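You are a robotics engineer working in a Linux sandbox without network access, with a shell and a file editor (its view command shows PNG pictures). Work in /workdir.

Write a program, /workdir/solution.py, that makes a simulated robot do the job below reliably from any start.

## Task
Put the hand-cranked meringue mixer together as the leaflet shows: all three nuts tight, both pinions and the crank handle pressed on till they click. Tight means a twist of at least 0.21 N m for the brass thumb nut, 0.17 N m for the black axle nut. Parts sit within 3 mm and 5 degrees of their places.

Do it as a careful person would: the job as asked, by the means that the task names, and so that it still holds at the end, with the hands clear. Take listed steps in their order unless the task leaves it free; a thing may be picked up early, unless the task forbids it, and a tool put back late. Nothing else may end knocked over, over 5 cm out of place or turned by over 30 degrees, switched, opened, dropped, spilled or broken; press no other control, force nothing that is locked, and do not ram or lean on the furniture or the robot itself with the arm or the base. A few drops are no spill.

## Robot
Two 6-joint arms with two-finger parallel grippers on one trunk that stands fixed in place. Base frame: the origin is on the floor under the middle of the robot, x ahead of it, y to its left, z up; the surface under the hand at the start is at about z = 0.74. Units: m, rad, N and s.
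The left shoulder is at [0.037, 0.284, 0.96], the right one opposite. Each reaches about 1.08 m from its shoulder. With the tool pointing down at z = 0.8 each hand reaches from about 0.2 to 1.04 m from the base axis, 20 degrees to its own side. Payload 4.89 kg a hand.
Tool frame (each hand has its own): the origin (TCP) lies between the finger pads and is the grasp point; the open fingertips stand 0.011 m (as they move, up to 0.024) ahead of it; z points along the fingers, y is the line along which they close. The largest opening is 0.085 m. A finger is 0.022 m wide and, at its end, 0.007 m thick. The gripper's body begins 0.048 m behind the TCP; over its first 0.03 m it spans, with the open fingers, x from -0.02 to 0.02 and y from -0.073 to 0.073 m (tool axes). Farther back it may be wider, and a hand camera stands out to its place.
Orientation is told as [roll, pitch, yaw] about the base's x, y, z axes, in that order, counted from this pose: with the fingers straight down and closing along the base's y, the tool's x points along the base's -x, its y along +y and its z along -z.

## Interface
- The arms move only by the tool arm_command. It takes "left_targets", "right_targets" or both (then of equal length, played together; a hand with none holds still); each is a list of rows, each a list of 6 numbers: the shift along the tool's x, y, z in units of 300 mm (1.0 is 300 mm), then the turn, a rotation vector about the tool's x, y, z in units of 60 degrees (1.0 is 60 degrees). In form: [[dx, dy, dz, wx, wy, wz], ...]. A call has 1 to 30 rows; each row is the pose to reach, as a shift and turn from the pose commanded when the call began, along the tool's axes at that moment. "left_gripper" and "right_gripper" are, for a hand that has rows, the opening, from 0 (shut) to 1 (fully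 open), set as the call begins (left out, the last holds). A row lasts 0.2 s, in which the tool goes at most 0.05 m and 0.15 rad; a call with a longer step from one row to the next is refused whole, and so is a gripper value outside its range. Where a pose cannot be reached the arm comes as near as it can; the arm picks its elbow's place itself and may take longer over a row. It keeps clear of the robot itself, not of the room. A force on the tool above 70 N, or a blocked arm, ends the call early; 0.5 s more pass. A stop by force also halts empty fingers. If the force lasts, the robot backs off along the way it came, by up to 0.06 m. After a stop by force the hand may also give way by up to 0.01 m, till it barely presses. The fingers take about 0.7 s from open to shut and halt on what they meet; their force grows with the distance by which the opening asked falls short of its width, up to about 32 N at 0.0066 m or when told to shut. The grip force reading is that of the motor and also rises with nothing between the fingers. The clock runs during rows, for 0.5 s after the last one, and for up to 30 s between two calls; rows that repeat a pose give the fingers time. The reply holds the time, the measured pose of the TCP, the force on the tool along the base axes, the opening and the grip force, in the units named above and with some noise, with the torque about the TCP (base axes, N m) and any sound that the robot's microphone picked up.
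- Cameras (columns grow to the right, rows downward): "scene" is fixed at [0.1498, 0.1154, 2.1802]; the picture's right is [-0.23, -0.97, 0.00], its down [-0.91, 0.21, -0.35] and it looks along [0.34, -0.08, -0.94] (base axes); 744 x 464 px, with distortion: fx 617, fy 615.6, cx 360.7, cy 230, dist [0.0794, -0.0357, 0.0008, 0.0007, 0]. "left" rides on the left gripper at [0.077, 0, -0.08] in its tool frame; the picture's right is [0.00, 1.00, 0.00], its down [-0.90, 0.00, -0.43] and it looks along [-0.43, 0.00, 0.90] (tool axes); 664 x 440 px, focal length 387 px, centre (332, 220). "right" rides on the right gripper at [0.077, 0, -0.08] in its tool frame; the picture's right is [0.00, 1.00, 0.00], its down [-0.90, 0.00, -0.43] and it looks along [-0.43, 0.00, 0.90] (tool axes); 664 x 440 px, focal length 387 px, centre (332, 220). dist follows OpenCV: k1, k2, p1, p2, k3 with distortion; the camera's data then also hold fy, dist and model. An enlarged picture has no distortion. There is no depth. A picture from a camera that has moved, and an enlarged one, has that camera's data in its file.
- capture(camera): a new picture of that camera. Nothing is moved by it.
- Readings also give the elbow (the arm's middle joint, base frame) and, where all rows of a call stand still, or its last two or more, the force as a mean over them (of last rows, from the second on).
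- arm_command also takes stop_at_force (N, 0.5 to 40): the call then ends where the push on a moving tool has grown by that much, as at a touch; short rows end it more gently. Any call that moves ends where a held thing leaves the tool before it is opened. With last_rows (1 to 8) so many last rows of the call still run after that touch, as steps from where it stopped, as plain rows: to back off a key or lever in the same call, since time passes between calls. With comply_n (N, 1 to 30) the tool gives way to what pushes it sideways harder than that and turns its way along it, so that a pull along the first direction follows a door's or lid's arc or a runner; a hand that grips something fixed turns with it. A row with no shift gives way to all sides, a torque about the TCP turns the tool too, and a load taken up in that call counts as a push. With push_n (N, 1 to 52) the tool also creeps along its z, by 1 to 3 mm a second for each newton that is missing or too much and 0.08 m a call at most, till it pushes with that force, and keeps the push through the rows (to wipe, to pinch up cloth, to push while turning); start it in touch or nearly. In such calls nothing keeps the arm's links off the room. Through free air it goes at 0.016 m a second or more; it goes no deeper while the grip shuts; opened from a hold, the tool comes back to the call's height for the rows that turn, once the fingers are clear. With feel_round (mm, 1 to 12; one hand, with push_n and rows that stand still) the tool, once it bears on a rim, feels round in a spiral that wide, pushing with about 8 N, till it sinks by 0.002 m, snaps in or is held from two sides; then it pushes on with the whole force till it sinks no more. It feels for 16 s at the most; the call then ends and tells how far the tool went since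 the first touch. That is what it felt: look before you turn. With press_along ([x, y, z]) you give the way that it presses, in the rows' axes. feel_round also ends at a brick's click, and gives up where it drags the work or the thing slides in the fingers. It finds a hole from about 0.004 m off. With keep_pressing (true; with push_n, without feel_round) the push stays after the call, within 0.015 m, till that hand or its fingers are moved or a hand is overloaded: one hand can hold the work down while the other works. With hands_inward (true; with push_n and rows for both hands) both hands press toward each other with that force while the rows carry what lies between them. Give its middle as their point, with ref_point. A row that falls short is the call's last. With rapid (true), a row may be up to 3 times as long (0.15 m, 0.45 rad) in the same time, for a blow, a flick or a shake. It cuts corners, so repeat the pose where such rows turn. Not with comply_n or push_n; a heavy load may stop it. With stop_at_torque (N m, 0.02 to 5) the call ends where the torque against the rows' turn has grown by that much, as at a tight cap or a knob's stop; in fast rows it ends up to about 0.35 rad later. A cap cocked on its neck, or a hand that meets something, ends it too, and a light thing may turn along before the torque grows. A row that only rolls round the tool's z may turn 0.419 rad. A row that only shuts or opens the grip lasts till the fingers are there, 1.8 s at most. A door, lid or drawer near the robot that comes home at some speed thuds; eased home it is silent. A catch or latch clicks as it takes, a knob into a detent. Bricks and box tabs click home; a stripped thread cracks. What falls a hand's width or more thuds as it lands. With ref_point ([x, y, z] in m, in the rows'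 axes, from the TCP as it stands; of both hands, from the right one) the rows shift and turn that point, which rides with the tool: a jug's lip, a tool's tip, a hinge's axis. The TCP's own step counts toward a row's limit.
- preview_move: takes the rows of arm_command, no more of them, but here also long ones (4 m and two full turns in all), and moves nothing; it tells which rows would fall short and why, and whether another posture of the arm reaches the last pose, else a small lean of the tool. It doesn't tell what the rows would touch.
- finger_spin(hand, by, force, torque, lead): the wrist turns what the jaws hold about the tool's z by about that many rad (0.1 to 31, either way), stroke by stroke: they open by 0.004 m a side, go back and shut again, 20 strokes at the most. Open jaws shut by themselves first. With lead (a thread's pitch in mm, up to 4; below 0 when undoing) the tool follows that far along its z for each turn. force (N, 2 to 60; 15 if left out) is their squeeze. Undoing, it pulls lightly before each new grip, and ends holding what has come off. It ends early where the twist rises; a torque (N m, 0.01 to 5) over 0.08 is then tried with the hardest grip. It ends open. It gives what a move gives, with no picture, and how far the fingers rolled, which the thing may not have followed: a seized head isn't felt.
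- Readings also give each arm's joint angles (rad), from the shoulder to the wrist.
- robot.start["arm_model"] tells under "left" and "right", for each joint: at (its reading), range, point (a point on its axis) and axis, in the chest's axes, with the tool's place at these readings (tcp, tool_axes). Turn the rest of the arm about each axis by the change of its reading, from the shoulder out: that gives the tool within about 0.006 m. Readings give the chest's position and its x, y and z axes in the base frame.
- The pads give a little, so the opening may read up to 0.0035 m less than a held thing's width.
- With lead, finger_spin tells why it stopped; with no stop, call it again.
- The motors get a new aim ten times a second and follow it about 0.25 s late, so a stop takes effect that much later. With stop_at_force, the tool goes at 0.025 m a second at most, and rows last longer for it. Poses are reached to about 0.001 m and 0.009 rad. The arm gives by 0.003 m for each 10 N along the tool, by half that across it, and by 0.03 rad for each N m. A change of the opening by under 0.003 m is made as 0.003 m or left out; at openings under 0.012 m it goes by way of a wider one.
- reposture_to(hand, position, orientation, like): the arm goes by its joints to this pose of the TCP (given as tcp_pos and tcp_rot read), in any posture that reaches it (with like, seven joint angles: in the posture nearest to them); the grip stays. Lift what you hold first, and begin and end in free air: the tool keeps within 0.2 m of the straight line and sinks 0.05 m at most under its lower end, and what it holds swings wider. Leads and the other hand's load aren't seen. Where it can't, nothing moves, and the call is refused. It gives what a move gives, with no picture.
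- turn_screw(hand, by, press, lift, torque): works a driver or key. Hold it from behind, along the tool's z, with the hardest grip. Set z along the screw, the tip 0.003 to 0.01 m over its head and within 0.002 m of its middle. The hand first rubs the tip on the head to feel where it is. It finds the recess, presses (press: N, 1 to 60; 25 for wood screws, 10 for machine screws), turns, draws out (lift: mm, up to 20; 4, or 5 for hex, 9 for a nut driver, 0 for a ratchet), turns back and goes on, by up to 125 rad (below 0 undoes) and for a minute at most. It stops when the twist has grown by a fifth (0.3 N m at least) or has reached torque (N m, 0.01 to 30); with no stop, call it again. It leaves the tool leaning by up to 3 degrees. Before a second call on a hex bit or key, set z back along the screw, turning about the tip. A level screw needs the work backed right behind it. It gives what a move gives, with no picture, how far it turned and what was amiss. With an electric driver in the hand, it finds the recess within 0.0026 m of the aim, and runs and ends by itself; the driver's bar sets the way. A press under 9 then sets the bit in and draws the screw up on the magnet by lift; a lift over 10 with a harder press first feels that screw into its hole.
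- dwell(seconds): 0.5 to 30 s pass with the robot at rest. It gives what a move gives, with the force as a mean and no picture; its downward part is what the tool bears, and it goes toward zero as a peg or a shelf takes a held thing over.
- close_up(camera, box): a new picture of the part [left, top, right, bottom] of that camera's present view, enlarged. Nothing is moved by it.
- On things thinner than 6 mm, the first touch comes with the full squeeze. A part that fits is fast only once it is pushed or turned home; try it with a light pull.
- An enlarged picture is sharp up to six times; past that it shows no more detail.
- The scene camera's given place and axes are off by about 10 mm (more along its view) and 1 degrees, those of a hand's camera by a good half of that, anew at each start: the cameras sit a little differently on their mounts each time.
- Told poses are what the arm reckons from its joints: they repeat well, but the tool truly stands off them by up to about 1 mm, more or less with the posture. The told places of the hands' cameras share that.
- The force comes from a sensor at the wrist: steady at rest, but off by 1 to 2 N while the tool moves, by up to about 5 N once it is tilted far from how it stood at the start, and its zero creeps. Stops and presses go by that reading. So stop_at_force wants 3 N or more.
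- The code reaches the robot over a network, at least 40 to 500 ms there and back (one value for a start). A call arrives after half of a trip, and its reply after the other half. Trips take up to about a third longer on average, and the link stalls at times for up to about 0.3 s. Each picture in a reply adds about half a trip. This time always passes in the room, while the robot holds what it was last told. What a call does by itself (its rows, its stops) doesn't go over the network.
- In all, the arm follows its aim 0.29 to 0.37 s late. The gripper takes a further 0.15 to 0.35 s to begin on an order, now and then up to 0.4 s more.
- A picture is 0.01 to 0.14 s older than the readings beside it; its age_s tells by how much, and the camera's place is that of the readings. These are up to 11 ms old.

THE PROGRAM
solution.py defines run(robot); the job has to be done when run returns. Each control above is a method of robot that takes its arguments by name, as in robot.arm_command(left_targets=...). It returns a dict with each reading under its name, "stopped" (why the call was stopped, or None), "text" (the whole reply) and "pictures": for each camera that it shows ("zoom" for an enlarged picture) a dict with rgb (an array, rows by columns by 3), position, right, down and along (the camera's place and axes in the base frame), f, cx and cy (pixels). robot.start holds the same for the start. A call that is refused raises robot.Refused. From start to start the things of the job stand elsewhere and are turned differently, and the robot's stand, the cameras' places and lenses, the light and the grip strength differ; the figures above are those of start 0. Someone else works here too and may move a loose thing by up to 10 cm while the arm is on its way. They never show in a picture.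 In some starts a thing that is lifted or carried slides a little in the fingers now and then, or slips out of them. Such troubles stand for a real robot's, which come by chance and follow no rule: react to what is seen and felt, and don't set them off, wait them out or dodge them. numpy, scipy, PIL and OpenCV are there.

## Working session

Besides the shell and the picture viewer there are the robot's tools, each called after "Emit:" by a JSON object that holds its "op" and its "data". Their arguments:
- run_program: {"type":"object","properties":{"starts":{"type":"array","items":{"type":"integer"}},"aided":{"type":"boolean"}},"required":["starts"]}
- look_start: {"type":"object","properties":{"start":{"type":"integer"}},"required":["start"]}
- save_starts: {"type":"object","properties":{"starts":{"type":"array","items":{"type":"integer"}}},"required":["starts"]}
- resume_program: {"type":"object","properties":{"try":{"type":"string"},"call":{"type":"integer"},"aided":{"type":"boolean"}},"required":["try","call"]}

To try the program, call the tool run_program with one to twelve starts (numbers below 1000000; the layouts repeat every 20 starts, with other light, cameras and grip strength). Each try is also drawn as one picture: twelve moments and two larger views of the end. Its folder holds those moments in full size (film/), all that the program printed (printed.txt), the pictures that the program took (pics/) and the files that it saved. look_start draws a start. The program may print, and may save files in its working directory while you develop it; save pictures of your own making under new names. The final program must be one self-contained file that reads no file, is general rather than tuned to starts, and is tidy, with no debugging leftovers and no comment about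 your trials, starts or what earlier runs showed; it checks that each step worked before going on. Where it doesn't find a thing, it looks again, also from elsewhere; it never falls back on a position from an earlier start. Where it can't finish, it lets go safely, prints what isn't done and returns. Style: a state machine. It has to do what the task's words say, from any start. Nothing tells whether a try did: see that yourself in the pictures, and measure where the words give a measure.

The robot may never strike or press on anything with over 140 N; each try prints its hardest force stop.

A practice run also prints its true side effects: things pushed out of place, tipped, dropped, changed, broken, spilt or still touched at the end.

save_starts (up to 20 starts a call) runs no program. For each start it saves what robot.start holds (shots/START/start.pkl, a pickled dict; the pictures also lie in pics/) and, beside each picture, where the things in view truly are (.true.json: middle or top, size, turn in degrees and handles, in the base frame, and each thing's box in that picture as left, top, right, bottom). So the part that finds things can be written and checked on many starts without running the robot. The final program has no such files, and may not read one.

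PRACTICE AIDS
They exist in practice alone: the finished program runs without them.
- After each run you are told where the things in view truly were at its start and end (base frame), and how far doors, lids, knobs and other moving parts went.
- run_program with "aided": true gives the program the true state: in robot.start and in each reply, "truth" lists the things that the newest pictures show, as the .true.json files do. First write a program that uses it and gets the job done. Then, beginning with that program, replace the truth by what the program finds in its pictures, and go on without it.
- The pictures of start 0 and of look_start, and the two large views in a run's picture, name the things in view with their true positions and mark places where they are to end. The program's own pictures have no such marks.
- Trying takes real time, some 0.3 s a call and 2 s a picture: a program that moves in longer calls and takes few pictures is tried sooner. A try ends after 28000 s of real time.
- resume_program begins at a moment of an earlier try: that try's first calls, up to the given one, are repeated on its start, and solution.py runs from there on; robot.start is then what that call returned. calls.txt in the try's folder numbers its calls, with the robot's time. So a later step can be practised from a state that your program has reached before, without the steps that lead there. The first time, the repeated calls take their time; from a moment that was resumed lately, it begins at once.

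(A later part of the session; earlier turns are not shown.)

View /workdir/v/a.png

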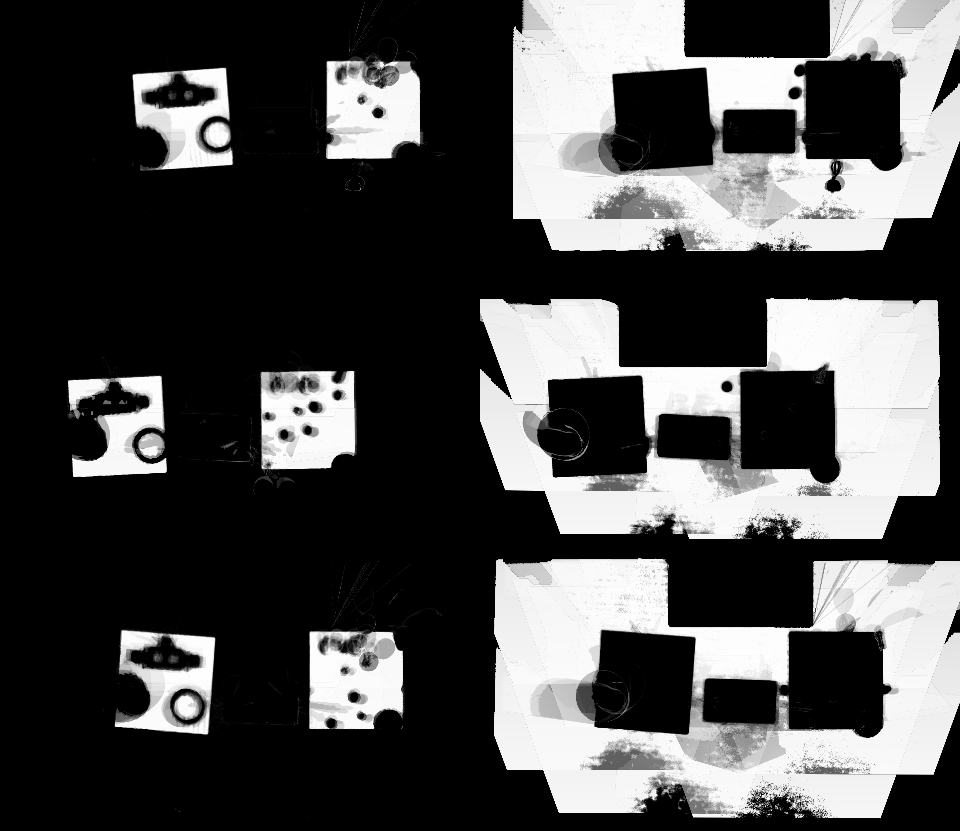

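```bash
cd /workdir; ls; ls dev; wc -l dev/*.py
```

```text
__pycache__
dev
pics
runs
shots
solution.py
start0
v
a.py
base.py
build.sh
col.py
dbg.py
geo.py
lib.py
mont.py
s0_head.py
s1_arm.py
s2_cam.py
s3_shape.py
s4_parts.py
s5_fit.py
s6_find.py
s7_plan.py
t_cal.py
t_col.py
t_lib.py
t_m1.py
t_m2.py
t_m3.py
t_res19.py
x_cal.py
x_cal2.py
x_cal3.py
x_col.py
x_find.py
x_geo.py
x_id.py
x_stock.py
    10 dev/a.py
    45 dev/base.py
    19 dev/col.py
    13 dev/dbg.py
    22 dev/geo.py
  1375 dev/lib.py
    11 dev/mont.py
   100 dev/s0_head.py
   136 dev/s1_arm.py
    95 dev/s2_cam.py
   167 dev/s3_shape.py
    52 dev/s4_parts.py
   139 dev/s5_fit.py
   286 dev/s6_find.py
   400 dev/s7_plan.py
    42 dev/t_cal.py
    41 dev/t_col.py
   100 dev/t_lib.py
    48 dev/t_m1.py
    28 dev/t_m2.py
    92 dev/t_m3.py
    12 dev/t_res19.py
    15 dev/x_cal.py
    27 dev/x_cal2.py
    20 dev/x_cal3.py
    35 dev/x_col.py
    20 dev/x_find.py
    58 dev/x_geo.py
    25 dev/x_id.py
    19 dev/x_stock.py
  3452 total
```

```bash
cd /workdir/dev; cat s0_head.py s1_arm.py s2_cam.py
```

```text
"""Assembles the hand-cranked meringue mixer in the order of its leaflet."""
import itertools
from dataclasses import dataclass, field

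import cv2
import numpy as np
from scipy.optimize import least_squares
from scipy.spatial.transform import Rotation

MM = 0.001
X, Y, Z = np.eye(3)
TOOL_DOWN = np.diag([-1.0, 1.0, -1.0])


class Trouble(Exception):
    """A step did not work out; the state machine looks again and retries."""


class Lost(Trouble):
    """A thing is not where it was thought to be; the whole table has to be looked over."""


# ---------------------------------------------------------------- geometry

def unit(v):
    v = np.asarray(v, float)
    return v / np.maximum(np.linalg.norm(v, axis=-1, keepdims=True), 1e-12)


def norm(v):
    return np.linalg.norm(v, axis=-1)


def turn(rotvec):
    return Rotation.from_rotvec(rotvec).as_matrix()


def rotvec(matrix):
    return Rotation.from_matrix(matrix).as_rotvec()


def wrap(angle, period=2 * np.pi):
    return (angle + period / 2) % period - period / 2


def angle_between(a, b):
    return float(np.arccos(np.clip(unit(a) @ unit(b), -1, 1)))


def swing(a, b):
    """The shortest rotation that takes direction a to direction b."""
    axis = np.cross(a, b)
    if norm(axis) < 1e-9:
        axis = np.cross(a, X if abs(a[0]) < 0.9 else Y)
    return turn(unit(axis) * angle_between(a, b))


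def heading(v):
    return float(np.arctan2(v[1], v[0]))


def level(angle):
    return np.array([np.cos(angle), np.sin(angle), 0.0])


def tool_axes(yaw=0.0, lean=0.0):
    """Fingers down, turned by yaw; a positive lean raises the camera's side."""
    return turn(Z * yaw) @ turn(Y * lean) @ TOOL_DOWN


class Pose:
    """A rigid placement: position p and axes R."""

    def __init__(self, p=(0, 0, 0), R=np.eye(3)):
        self.p, self.R = np.array(p, float), np.array(R, float)

    def __matmul__(self, other):
        return Pose(self.p + self.R @ other.p, self.R @ other.R)

    def __call__(self, points):
        return np.asarray(points, float) @ self.R.T + self.p

    @property
    def inv(self):
        return Pose(-self.R.T @ self.p, self.R.T)

    @property
    def axis(self):
        return self.R[:, 2]

    def shifted(self, by):
        return Pose(self.p + by, self.R)

    def spun(self, angle):
        return Pose(self.p, self.R @ turn(Z * angle))

    def nudged(self, step):
        """Shifted by step[:3] and turned about its own origin by step[3:]."""
        return Pose(self.p + step[:3], turn(step[3:]) @ self.R)


# ---------------------------------------------------------------- arms

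CAMERA_ON_TOOL = Pose([0.077, 0, -0.08],
                      np.array([[0, 1, 0], [-0.9032, 0, -0.4292], [-0.4292, 0, 0.9032]]).T)
FULL_OPENING = 0.085


class Linkage:
    """Closed-form inverse kinematics of one arm, in the posture it starts in."""

    def __init__(self, model, chest):
        points, axes = chest(model["point"]), np.array(model["axis"]) @ chest.R.T
        tool = Pose(chest(model["tcp"]), chest.R @ np.array(model["tool_axes"]).T)
        side = unit(axes[1])
        self.base = points[0]
        self.hand_length = float((tool.p - points[5]) @ tool.axis)
        wrist = tool.p - tool.axis * self.hand_length
        self.offsets = [float((q - self.base) @ side) for q in (points[1], points[3], points[4], wrist)]
        self.upper = float(norm(np.cross(points[3] - points[1], side)))
        self.fore = float(norm(np.cross(points[4] - points[3], side)))
        forward = unit(np.cross(tool.axis, side))
        self.wrist_length = float((wrist - points[5]) @ forward)
        self.roll_limit = model["range"][6][1]
        self.roll_sign = float(np.sign(axes[6] @ tool.axis))
        self.roll_zero = model["at"][6] - self.roll_sign * self._roll(tool, forward)

    @staticmethod
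    def _roll(tool, forward):
        return np.arctan2(forward @ tool.R[:, 1], -forward @ tool.R[:, 0])

    def solve(self, tool):
        """The last joint's angle and the corners of the arm, or None out of reach."""
        wrist = tool.p - tool.axis * self.hand_length
        span = norm((wrist - self.base)[:2])
        if span < abs(self.offsets[3]) + 0.09:
            return None
        ahead = level(heading(wrist - self.base) - np.arcsin(self.offsets[3] / span))
        side = np.cross(Z, ahead)
        forward = np.cross(tool.axis, side)
        if norm(forward) < 0.3:
            return None
        forward = unit(forward)
        knuckle = wrist - forward * self.wrist_length
        u, w = (knuckle - self.base) @ ahead, knuckle[2] - self.base[2]
        reach = np.hypot(u, w)
        if not 0.2 < reach < self.upper + self.fore - 0.012:
            return None
        rise = np.arctan2(w, u) + np.arccos((self.upper ** 2 + reach ** 2 - self.fore ** 2) / (2 * self.upper * reach))
        elbow = self.base + self.upper * (ahead * np.cos(rise) + Z * np.sin(rise)) + side * self.offsets[1]
        forearm_end = knuckle + side * (self.offsets[2] - self.offsets[3])
        roll = wrap(self.roll_zero + self.roll_sign * self._roll(tool, forward))
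        return roll, (elbow, forearm_end, knuckle, wrist, side, forward)


class Hand:
    """One arm with its gripper: readings and straight moves."""

    def __init__(self, robot, name, readings):
        self.robot, self.name, self.readings = robot, name, readings
        self.side = 1 if name == "left" else -1
        chest = Pose(readings["chest position"], np.array(readings["chest axes"]).T)
        self.linkage = Linkage(robot.start["arm_model"][name], chest)
        self.mount = CAMERA_ON_TOOL

    def read(self, key):
        return np.array(self.readings[f"{self.name}_{key}"], float)

    @property
    def pose(self):
        return Pose(self.read("tcp_pos"), Rotation.from_euler("xyz", self.read("tcp_rot")).as_matrix() @ TOOL_DOWN)

    @property
    def opening(self):
        return float(self.read("opening"))

    @property
    def force(self):
        return self.read("contact_force")

    def call(self, control, **arguments):
        try:
            reply = getattr(self.robot, control)(**arguments)
        except self.robot.Refused as refusal:
            raise Trouble(f"{control} was refused: {refusal}") from None
        self.readings.update(reply)
        return reply

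    def play(self, poses, opening=None, **options):
        """Runs through the poses, one a row; returns the last reply."""
        start, reply = self.pose, None
        while poses:
            rows = []
            for pose in poses[:30]:
                step = start.inv @ pose
                spin = rotvec(step.R)
                if rows and norm(spin) > 2.8:
                    break
                rows.append([float(v) for v in (*step.p / 0.3, *spin / np.radians(60))])
            arguments = {f"{self.name}_targets": rows}
            if opening is not None:
                arguments[f"{self.name}_gripper"] = float(np.clip(opening / FULL_OPENING, 0, 1))
            reply = self.call("arm_command", **arguments, **options)
            if reply["stopped"]:
                break
            start, poses = poses[len(rows) - 1], poses[len(rows):]
        return reply

    def line(self, start, goal, step=0.04):
        """Poses along a straight line, rolled the way that the wrist allows; None if out of reach."""
        tilt = rotvec(swing(start.axis, goal.axis)) if angle_between(start.axis, goal.axis) > 1e-6 else np.zeros(3)
        roll = rotvec((turn(tilt) @ start.R).T @ goal.R)[2]
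        for spin in (roll, roll - 2 * np.pi * np.sign(roll)):
            count = int(max(norm(goal.p - start.p) / step, np.hypot(spin, norm(tilt)) / min(0.13, step * 8))) + 1
            poses = [Pose(start.p + (goal.p - start.p) * t, turn(tilt * t) @ start.R).spun(spin * t)
                     for t in np.arange(count + 1) / count]
            solved = [self.linkage.solve(pose) for pose in poses]
            if any(s is None for s in solved):
                return None
            rolls = np.unwrap([s[0] for s in solved])
            if np.all(np.abs(rolls) <= max(self.linkage.roll_limit - 0.04, abs(rolls[0]))):
                return poses[1:]
        return None

    def move(self, goal, step=0.04, rest=2, opening=None, **options):
        poses = self.line(self.pose, goal, step)
        if poses is None:
            raise Trouble(f"the {self.name} hand cannot reach {goal.p.round(3)}")
        return self.play(poses + [goal] * rest, opening, **options)

    def shift(self, by, **options):
        return self.move(self.pose.shifted(by), **options)

    def grip(self, opening, rows=1):
        return self.play([self.pose] * rows, opening)


# ---------------------------------------------------------------- cameras

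class View:
    """A picture with the corrected pose of its camera and the hand that took it."""

    def __init__(self, picture, mount, opening):
        axes = np.array([picture["right"], picture["down"], picture["along"]], float).T
        told = Pose(picture["position"], Rotation.from_matrix(axes).as_matrix())
        self.tool = told @ CAMERA_ON_TOOL.inv
        self.camera = self.tool @ mount
        self.rgb, self.opening = picture["rgb"], opening
        self.f, self.centre = float(picture["f"]), np.array([picture["cx"], picture["cy"]], float) - 0.5
        self.size = np.array(self.rgb.shape[1::-1])

    def project(self, points):
        local = (np.asarray(points, float) - self.camera.p) @ self.camera.R
        return self.centre + self.f * local[..., :2] / np.maximum(local[..., 2:], 1e-3)

    def depth(self, points):
        return (np.asarray(points, float) - self.camera.p) @ self.camera.axis

    def local_rays(self, pixels):
        flat = (np.asarray(pixels, float) - self.centre) / self.f
        return unit(np.concatenate([flat, np.ones(flat.shape[:-1] + (1,))], -1))

    def rays(self, pixels):
        return self.local_rays(pixels) @ self.camera.R.T

    def on_plane(self, pixels, height):
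        rays = self.rays(pixels)
        return self.camera.p + rays * (height - self.camera.p[2]) / np.minimum(rays[..., 2:], -1e-3)

    def shows(self, pixels, margin=2):
        return np.all((pixels >= margin) & (pixels <= self.size - 1 - margin), axis=-1)


def meet(origins_a, rays_a, origins_b, rays_b):
    """Where pairs of rays pass each other, and the angle by which they miss."""
    across = np.cross(rays_a, rays_b)
    base = origins_b - origins_a
    square = np.maximum(np.sum(across * across, -1), 1e-9)
    along_a = np.sum(np.cross(base, rays_b) * across, -1) / square
    along_b = np.sum(np.cross(base, rays_a) * across, -1) / square
    points = (origins_a + rays_a * along_a[..., None] + origins_b + rays_b * along_b[..., None]) / 2
    miss = np.sum(base * across, -1) / np.sqrt(square) / np.maximum(np.hypot(along_a, along_b), 0.1)
    return points, np.where(np.minimum(along_a, along_b) > 0.12, miss, 1.0)


def matched_rays(views):
    """Features seen in two views: the views' numbers and the rays in their cameras."""
    sift, matcher = cv2.SIFT_create(3000, contrastThreshold=0.012, enable_precise_upscale=True), cv2.BFMatcher()
    found = []
    for view in views:
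        gray = cv2.cvtColor(view.rgb, cv2.COLOR_RGB2GRAY)
        gray = cv2.convertScaleAbs(gray, alpha=220 / max(np.percentile(gray, 99), 1))
        points, descriptors = sift.detectAndCompute(gray, None)
        found.append((view.local_rays([p.pt for p in points]), descriptors))
    matches = []
    for i, j in itertools.combinations(range(len(views)), 2):
        for best, second in matcher.knnMatch(found[i][1], found[j][1], k=2):
            if best.distance < 0.7 * second.distance:
                matches.append((i, j, found[i][0][best.queryIdx], found[j][0][best.trainIdx]))
    return [np.array(column) for column in zip(*matches)]


def calibrate(views):
    """Finds the camera's mount from overlapping views; also gives the points they share."""
    first, second, rays_a, rays_b = matched_rays(views)
    spread = np.concatenate([[8 * MM] * 3, [0.012] * 3] + [[0.15 * MM] * 3 + [0.0003] * 3] * len(views))

    def intersect(x, keep):
        steps = (x * spread).reshape(-1, 6)
        mount = CAMERA_ON_TOOL.nudged(steps[0])
        cameras = [view.tool.nudged(step) @ mount for view, step in zip(views, steps[1:])]
        origins, axes = np.array([c.p for c in cameras]), np.array([c.R for c in cameras])
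        i, j = first[keep], second[keep]
        return meet(origins[i], np.einsum("nij,nj->ni", axes[i], rays_a[keep]),
                    origins[j], np.einsum("nij,nj->ni", axes[j], rays_b[keep]))

    x, everything = np.zeros(len(spread)), np.ones(len(first), bool)
    for gate in (0.03, 0.008, 0.003, 0.0015):
        keep = np.abs(intersect(x, everything)[1]) < gate
        if keep.sum() < 150:
            raise Trouble("too few features to calibrate the camera")

        def residuals(y):
            miss = intersect(y, keep)[1] / gate * 3
            return np.concatenate([np.arcsinh(miss) * gate / 0.003, y])

        x = least_squares(residuals, x, method="lm", max_nfev=8 * len(x)).x
    mount = CAMERA_ON_TOOL.nudged((x * spread)[:6])
    wide = keep & (norm(np.array([v.tool.p for v in views])[first] - np.array([v.tool.p for v in views])[second]) > 0.06)
    return mount, intersect(x, wide)[0]
```

```bash
cd /workdir/dev; cat s3_shape.py s4_parts.py s5_fit.py
```

```text
# ---------------------------------------------------------------- shapes

def circle(radius, count=48, at=(0, 0)):
    angles = np.arange(count) * 2 * np.pi / count
    return np.stack([at[0] + radius * np.cos(angles), at[1] + radius * np.sin(angles)], 1)


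def lobed(outer, inner, count):
    angles = np.arange(count * 6) * np.pi / 3 / count
    radii = (outer + inner) / 2 + (outer - inner) / 2 * np.cos(count * angles)
    return circle(1, count * 6) * radii[:, None]


def toothed(tip, root, count, tip_width, root_width):
    tooth = np.array([[root, -root_width / 2], [tip, -tip_width / 2], [tip, tip_width / 2], [root, root_width / 2]])
    return np.concatenate([tooth @ turn(Z * 2 * np.pi * k / count)[:2, :2].T for k in range(count)])


def lift(flat, height):
    return np.column_stack([flat, np.broadcast_to(height, len(flat))])


class Region:
    """A flat outline with holes, as a fine raster for inside tests."""

    CELL = 0.1 * MM

    def __init__(self, loops):
        self.origin = loops[0].min(0) - 2 * self.CELL
        cells = [np.round((loop - self.origin) / self.CELL).astype(np.int32) for loop in loops]
        self.raster = np.zeros(cells[0].max(0)[::-1] + 3, np.uint8)
        cv2.fillPoly(self.raster, cells, 1)

    def contains(self, u, v):
        column = np.clip((u - self.origin[0]) / self.CELL + 0.5, 0, self.raster.shape[1] - 1).astype(int)
        row = np.clip((v - self.origin[1]) / self.CELL + 0.5, 0, self.raster.shape[0] - 1).astype(int)
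        return self.raster[row, column] > 0


def along_loop(loop, spacing):
    """Evenly spaced points on a counter-clockwise loop, with their tangents and outward normals."""
    sides = np.roll(loop, -1, 0) - loop
    ends = np.cumsum(norm(sides))
    stations = (np.arange(int(ends[-1] / spacing)) + 0.5) * spacing
    side = np.searchsorted(ends, stations)
    tangents = unit(sides)[side]
    points = loop[side] + sides[side] - tangents * (ends[side] - stations)[:, None]
    return points, tangents, tangents[:, ::-1] * (1, -1)


class Prism:
    """An upright extrusion of an outline with holes (mm)."""

    def __init__(self, outline, low, high, holes=(), spacing=1.0, painted=True):
        loops = [np.array(outline, float) * MM] + [np.array(hole, float)[::-1] * MM for hole in holes]
        self.low, self.high, self.painted = low * MM, high * MM, painted
        self.region, self.loop = Region(loops), loops[0]
        points, tangents, normals = (np.concatenate(c) for c in zip(*(along_loop(l, spacing * MM) for l in loops)))
        self.creases = [np.concatenate(c) for c in zip(*(
            (lift(points, z), lift(tangents, 0), unit(lift(normals, up)))
            for z, up in ((self.low, -1), (self.high, 1))))]
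        hull = cv2.convexHull((self.loop / MM).astype(np.float32))[:, 0] * MM
        hull = hull[::max(1, len(hull) // 32)]
        self.corners = np.concatenate([lift(hull, self.low), lift(hull, self.high)])
        self.heights = np.linspace(self.low, self.high, int((high - low) / spacing) + 2)[1:-1]

    def contains(self, q):
        return (q[..., 2] > self.low) & (q[..., 2] < self.high) & self.region.contains(q[..., 0], q[..., 1])

    def surface(self, spacing):
        rim = along_loop(self.loop, spacing)[0]
        low, high = self.loop.min(0), self.loop.max(0)
        face = np.mgrid[low[0]:high[0]:spacing, low[1]:high[1]:spacing].reshape(2, -1).T
        face = face[self.region.contains(*face.T)]
        heights = np.linspace(self.low, self.high, int((self.high - self.low) / spacing) + 2)
        return np.concatenate([lift(rim, z) for z in heights] + [lift(face, z) for z in (self.low, self.high)])

    def edges(self, eye):
        sight = unit(self.loop - eye[:2])
        across = unit(-eye[:2])[::-1] * (1, -1)
        rims = [(lift(np.tile(self.loop[np.argmax(sight @ across * s)], (len(self.heights), 1)), self.heights),
                 np.tile(Z, (len(self.heights), 1)), np.tile([*across * s, 0], (len(self.heights), 1))) for s in (1, -1)]
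        return [np.concatenate(c) for c in zip(self.creases, *rims)]


class Turned:
    """A body of revolution from its counter-clockwise (radius, height) profile (mm)."""

    def __init__(self, profile, at=(0, 0), spacing=1.0, painted=True):
        loop = np.array(profile, float) * MM
        self.loop, self.at, self.painted = loop, np.array([*at, 0.0]) * MM, painted
        self.region = Region([np.where(loop[:, :1] > 0, loop, loop - (MM, 0))])
        points, tangents, normals = along_loop(loop, spacing * MM)
        outer = (points[:, 0] > 0) & (normals[:, 0] > 0.1)
        self.flank = points[outer], tangents[outer], normals[outer]
        after = unit(np.roll(loop, -1, 0) - loop)
        creases = [(np.zeros((0, 3)),) * 3]
        for (radius, z), a, b in zip(loop, np.roll(after, 1, 0), after):
            if radius > 0 and a[0] * b[1] - a[1] * b[0] > 0.62:
                ring, out = circle(1, max(12, int(2 * np.pi * radius / spacing / MM))), unit(a - b)
                creases.append((lift(ring * radius, z) + self.at, lift(ring[:, ::-1] * (-1, 1), 0),
                                lift(ring * out[0], out[1])))
        self.creases = [np.concatenate(c) for c in zip(*creases)]
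        hull = cv2.convexHull((loop / MM).astype(np.float32))[:, 0] * MM
        self.corners = np.concatenate([lift(circle(r, 24), z) for r, z in hull if r > 0]) + self.at

    def contains(self, q):
        return self.region.contains(np.hypot(q[..., 0] - self.at[0], q[..., 1] - self.at[1]), q[..., 2])

    def surface(self, spacing):
        profile = np.concatenate([along_loop(self.loop, spacing)[0], self.loop])
        return np.concatenate([lift(circle(r, int(2 * np.pi * r / spacing) + 1), z) for r, z in profile]) + self.at

    def edges(self, eye):
        eye = eye - self.at
        points, tangents, normals = self.flank
        cosine = (points[:, 0] - (eye[2] - points[:, 1]) * normals[:, 1] / normals[:, 0]) / max(norm(eye[:2]), 1e-6)
        seen = np.abs(cosine) < 0.98
        rims = []
        for s in (1, -1):
            angles = heading(eye) + s * np.arccos(cosine[seen])
            ring = np.stack([np.cos(angles), np.sin(angles)], 1)
            point, tangent, normal = (lift(ring * v[seen, :1], v[seen, 1]) for v in self.flank)
            rims.append((point + self.at, unit(np.cross(normal, point - eye)), normal))
        return [np.concatenate(c) for c in zip(self.creases, *rims)]


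class Shape:
    """Solids that make up a thing, with envelopes for its wiry bits; the origin is the middle of its underside."""

    def __init__(self, *solids, period=0.0, envelopes=(), spacing=2.5):
        self.solids, self.period = solids, period
        self.corners = np.concatenate([s.corners for s in (*solids, *envelopes)])
        self.low, self.high = self.corners.min(0), self.corners.max(0)
        self.height = self.high[2]
        self.middle = Z * self.height / 2
        self.reach = float(norm(self.corners - self.middle).max())
        self.skin = np.concatenate([s.surface(spacing * MM) for s in (*solids, *envelopes)])
        self.paint = np.concatenate([s.surface(spacing * MM) for s in solids if s.painted])
        self.heart = Z * self.paint[:, 2].mean()
        self.paint_reach = float(norm(self.paint - self.heart).max())

    def contains(self, points):
        near = np.all((points > self.low - 0.5 * MM) & (points < self.high + 0.5 * MM), -1)
        inside = np.zeros(near.shape, bool)
        inside[near] = np.any([s.contains(points[near]) for s in self.solids], 0)
        return inside

    def blocks(self, points, rays, count=48, crowding=1.7):
        """Whether rays that leave the points run into this shape; the probes crowd at the rays' starts."""
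        start = np.maximum(np.sum((self.middle - points) * rays, 1) - self.reach, 0)
        steps = 0.2 * MM + 2 * self.reach * np.linspace(0, 1, count) ** crowding
        return self.contains(points[:, None] + rays[:, None] * (start[:, None] + steps)[..., None]).any(1)

    def edges(self, eye):
        """The edges seen from eye: points, tangents, normals, and which bound the painted outline."""
        found = [(*e, np.full(len(e[0]), s.painted)) for s in self.solids for e in [s.edges(eye)]]
        points, tangents, normals, painted = (np.concatenate(c) for c in zip(*found))
        off = points + normals * 0.3 * MM
        rays = unit(eye - off)
        seen = ~self.blocks(off, rays)
        outward = unit(np.cross(tangents, rays))
        outward *= np.sign(np.sum(outward * normals, 1))[:, None]
        outline = ~self.blocks((points + outward * 0.4 * MM)[seen], -rays[seen]) & painted[seen]
        return points[seen], tangents[seen], outward[seen], outline


# ---------------------------------------------------------------- the mixer's parts (mm)

POST, SOCKET, AXLE, CRANK = 86.0, 24.0, 45.9, 31.0
CUPS = np.array([(95, 5, 9), (95, 90, 9)]) * MM


def mirrored(half):
    return half + [(x, -y) for x, y in reversed(half)]


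def pin(radius, low, high):
    return [(0, low), (radius, low), (radius, high - 1), (radius - 1, high), (0, high)]


def stud(radius, low, shoulder, thread, high):
    return [(0, low), (radius, low), (radius, shoulder)] + pin(thread, shoulder, high)[1:]


SHAPES = {
    "stand": Shape(
        Prism(mirrored([(-62, -104.4), (62, -104.4)]), 1.2, 14.8, spacing=4),
        Turned([(0, 14), (39.8, 14), (39.8, 22), (0, 22)], spacing=3),
        *(Turned(stud(9, 14, 102, 3.9, 122), (0, s * POST), 2, painted=False) for s in (1, -1)), period=np.pi),
    "board": Shape(Prism(mirrored([(-145, -140), (145, -140)]), 0, 9, spacing=5), period=np.pi, spacing=3.5),
    "cup": Shape(Turned([(17.5, 0), (22, 0), (22, 34), (17.5, 34)], spacing=2)),
    "ring": Shape(Turned([(42.7, 0), (51, 0), (51, 16), (43.9, 16), (41.5, 12), (41.5, 2)], spacing=3)),
    "bowl": Shape(Turned([(0, 0), (38, 0), (41, 6), (41, 14), (46.2, 20), (55, 32), (59.9, 46), (60.6, 62), (61, 76),
                          (59.4, 76), (59, 62), (58.3, 46), (53.4, 32), (44.6, 21), (39, 15), (0, 15)], spacing=3)),
    "bridge": Shape(
        Prism(mirrored([(-28, -51), (-15, -51), (-15, -102), (15, -102), (15, -51), (28, -51), (28, -15), (60, -15)]),
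              0, 8, [circle(r, 48, (0, s * y)) for r, y in ((4.5, POST), (19.3, SOCKET)) for s in (1, -1)], 2.5),
        Turned(stud(5, 8, 44, 3, 56), (AXLE, 0), painted=False), period=2 * np.pi),
    "thumb nut": Shape(Prism(lobed(14.7, 14.1, 12), 4, 14, [circle(4.2)]),
                       Turned([(4.2, 0), (10, 0), (10, 4), (4.2, 4)]), period=np.pi / 6),
    "beater": Shape(
        Turned([(0, 64), (15, 64), (18.8, 69.5), (18.8, 75.5), (21.9, 75.5), (21.9, 85), (0, 85)], spacing=1.5),
        Turned(pin(3.9, 85, 98), painted=False),
        envelopes=[Turned([(0, 0), (8, 0), (14, 6), (15, 14), (4, 50), (3, 64), (0, 64)])]),
    "pinion": Shape(Prism(toothed(13.35, 9.95, 15, 1.5, 2.5), 0, 13, [circle(4.3)], 0.9), period=2 * np.pi / 15),
    "spacer": Shape(Turned([(6.5, 0), (10.5, 0), (10.5, 13), (6.5, 13), (5.4, 11.4), (5.4, 1.6)])),
    "gear": Shape(Prism(toothed(41.25, 37.95, 50, 1.4, 2.6), 0, 8, [circle(5.4)], 2.3),
                  Turned([(5.4, 8), (12, 8), (12, 22), (5.4, 22)]),
                  Turned(pin(3.7, 8, 28), (CRANK, 0), painted=False), period=2 * np.pi),
    "washer": Shape(Turned([(3.4, 0), (11, 0), (11, 3), (3.4, 3)])),
    "cap nut": Shape(Prism(lobed(13.1, 11.85, 8), 0, 11, [circle(4)]),
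                     Turned([(0, 11), (11.1, 11), (11.1, 13.5), (10.3, 15), (9, 15.8), (7, 16), (0, 16)]),
                     period=np.pi / 4),
    "handle": Shape(Turned([(5.3, 0), (7.75, 0), (7.75, 31.5), (11.2, 40), (11.3, 50), (10.6, 53), (8.7, 55),
                            (4, 56), (0, 56), (0, 20), (4, 20), (4, 2)])),
}


# ---------------------------------------------------------------- fitting shapes to pictures

def fingertip(opening):
    """How far the fingertips stand ahead of the TCP."""
    return float(np.interp(opening, [0, 0.015, 0.03, 0.045, 0.065, 0.085],
                           [0.024, 0.0243, 0.0235, 0.0217, 0.0175, 0.011]))


def behind_fingers(view, points):
    """Which points the hand's own fingers hide from its camera."""
    eye = view.tool.inv(view.camera.p)
    sight = view.tool.inv(points) - eye
    tip, half = fingertip(view.opening), view.opening / 2
    hidden = np.zeros(len(points), bool)
    for width, inner, outer, front in ((0.012, -0.0005, 0.010, 0.001), (0.012, 0.004, 0.016, -0.004),
                                       (0.021, -0.003, 0.03, -0.036)):
        for s in (1, -1):
            box = np.array([[-width, s * (half + inner), -0.1], [width, s * (half + outer), tip + front]])
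            crossings = (box[:, None] - eye) / np.where(sight == 0, 1e-9, sight)
            hidden |= crossings.min(0).max(1) < np.minimum(crossings.max(0).min(1), 0.995)
    return hidden


@dataclass
class Fit:
    """A shape's pose, with the shares of its edges and of its colour that the pictures bear out."""
    pose: Pose
    support: float
    count: int
    colour: float = 1.0

    @property
    def merit(self):
        return (self.support - 0.5) * np.sqrt(self.count)

    @property
    def sound(self):
        return self.support > 0.56 and self.colour > 0.3


class Evidence:
    """One view made ready for edge fitting; mask tells how much each pixel looks like the part."""

    def __init__(self, view, mask=None, screens=()):
        self.view, self.screens = view, screens
        logs = np.log(view.rgb.astype(np.float32) + 12)
        colour = logs @ np.float32([[0.33, 1.3, 0.45], [0.33, -1.3, 0.45], [0.33, 0, -0.9]])
        self.layers = np.dstack([colour, np.zeros_like(logs[..., 0]) if mask is None else mask.astype(np.float32)])
        self.masked, self.blurred = mask is not None, {}

    def visible(self, points):
        """Which points are in the picture, and behind neither the fingers nor a screen."""
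        view = self.view
        seen = view.shows(view.project(points), 4) & ~behind_fingers(view, points)
        for screen in self.screens:
            local = screen.pose.inv(points[seen])
            rays = unit(screen.pose.inv(view.camera.p) - local)
            seen[seen] = ~screen.shape.blocks(local, rays, int(screen.shape.reach / (0.8 * MM)), 1)
        return seen

    def edges(self, shape, pose):
        """The shape's edges that this view can see, in the shape's own axes."""
        found = shape.edges(pose.inv(self.view.camera.p))
        seen = self.visible(pose(found[0]))
        return [column[seen] for column in found]

    def profiles(self, pixels, normals, stride, outline):
        """Edge strength at 25 stations across each edge."""
        blur = float(max(0.8, np.round(stride * 1.5) / 2))
        if blur not in self.blurred:
            self.blurred[blur] = cv2.GaussianBlur(self.layers, (0, 0), blur)
        stations = np.arange(-14, 15) * stride
        tangents = normals[:, ::-1] * (1, -1)
        samples = 0
        for aside in (-2, 0, 2):
            at = (pixels + tangents * aside * blur)[:, None] + normals[:, None] * stations[:, None]
            samples = samples + cv2.remap(self.blurred[blur], at.astype(np.float32), None, cv2.INTER_LINEAR,
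                                          borderMode=cv2.BORDER_REPLICATE) / 3
        change = samples[:, 4:] - samples[:, :-4] + samples[:, 3:-1] - samples[:, 1:-3]
        strength = norm(change[..., :3])
        strength = strength / (strength + 0.15)
        if self.masked:
            leaving = np.clip(0.3 - change[..., 3], 0.08, 1.3)
            strength *= np.where(outline[:, None], leaving, 1)
        return strength


def edge_offsets(evidence, edges, pose, span):
    """For each model edge the offset to the picture's edge, its strength, and its gradient by the pose."""
    view = evidence.view
    points, tangents, outward, outline = edges
    world = pose(points)
    pixels, scale = view.project(world), view.f / view.depth(world)
    across = unit(np.cross(tangents @ pose.R.T, world - view.camera.p))
    across *= np.sign(np.sum(across * (outward @ pose.R.T), 1))[:, None]
    normals = unit((across @ view.camera.R)[:, :2])
    stride = max(0.6, float(np.median(scale)) * span / 12)
    strength = evidence.profiles(pixels, normals, stride, outline)
    stations = np.arange(-12, 13)
    peaks = np.zeros_like(strength)
    middle = strength[:, 1:-1]
    peaks[:, 1:-1] = middle * ((middle >= strength[:, :-2]) & (middle > strength[:, 2:]))
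    best = np.clip(np.argmax(peaks * np.exp(-(stations / 11) ** 2), 1), 1, 23)
    a, b, c = (strength[np.arange(len(best)), best + k] for k in (-1, 0, 1))
    station = stations[best] + np.clip((a - c) / np.minimum(2 * (a + c - 2 * b), -1e-6), -0.5, 0.5)
    gradient = np.hstack([across, np.cross(world - pose.p, across)])
    return station * stride / scale, peaks[np.arange(len(best)), best], gradient, stride * 12 / np.median(scale)


def fit_shape(shape, pose, evidence, spans=(3, 2, 1.2, 0.7), prior=None):
    """Pulls a shape onto the edges in the pictures; prior is (pose, 6 x 6 information) or None."""
    for span in spans:
        edges = [e.edges(shape, pose) for e in evidence]
        if sum(len(e[0]) for e in edges) < 20:
            return Fit(pose, 0.0, 1)
        for _ in range(3):
            found = [edge_offsets(e, seen, pose, span * MM) for e, seen in zip(evidence, edges) if len(seen[0])]
            offsets, strengths, gradients = (np.concatenate(c) for c in list(zip(*found))[:3])
            scale = max(f[3] for f in found) / 5
            damping = np.diag([1.0] * 3 + [shape.reach ** 2] * 3) * 0.02 / scale ** 2
            pull, spring, step = np.zeros(6), np.zeros((6, 6)), np.zeros(6)
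            if prior is not None:
                spring = prior[1]
                pull = spring @ np.concatenate([prior[0].p - pose.p, rotvec(prior[0].R @ pose.R.T)])
            for loosen in (2.5, 1.6, 1, 1):
                weights = strengths / (1 + ((offsets - gradients @ step) / (scale * loosen)) ** 2) ** 2
                weighted = gradients.T * weights / (3 * scale) ** 2
                step = np.linalg.solve(weighted @ gradients + spring + damping, weighted @ offsets + pull)
            pose = pose.nudged(step)
    misses = (offsets - gradients @ step) / (scale * 1.6)
    return Fit(pose, float(np.mean(np.minimum(strengths / 0.4, 1) * np.exp(-misses ** 2))), len(misses))



def stiffness(shift, tilt, axes=np.eye(3)):
    """The information matrix of a pose that is known to these spreads along the axes."""
    both = np.kron(np.eye(2), axes)
    return both @ np.diag(1 / np.concatenate([np.ones(3) * shift, np.ones(3) * tilt]) ** 2) @ both.T
```

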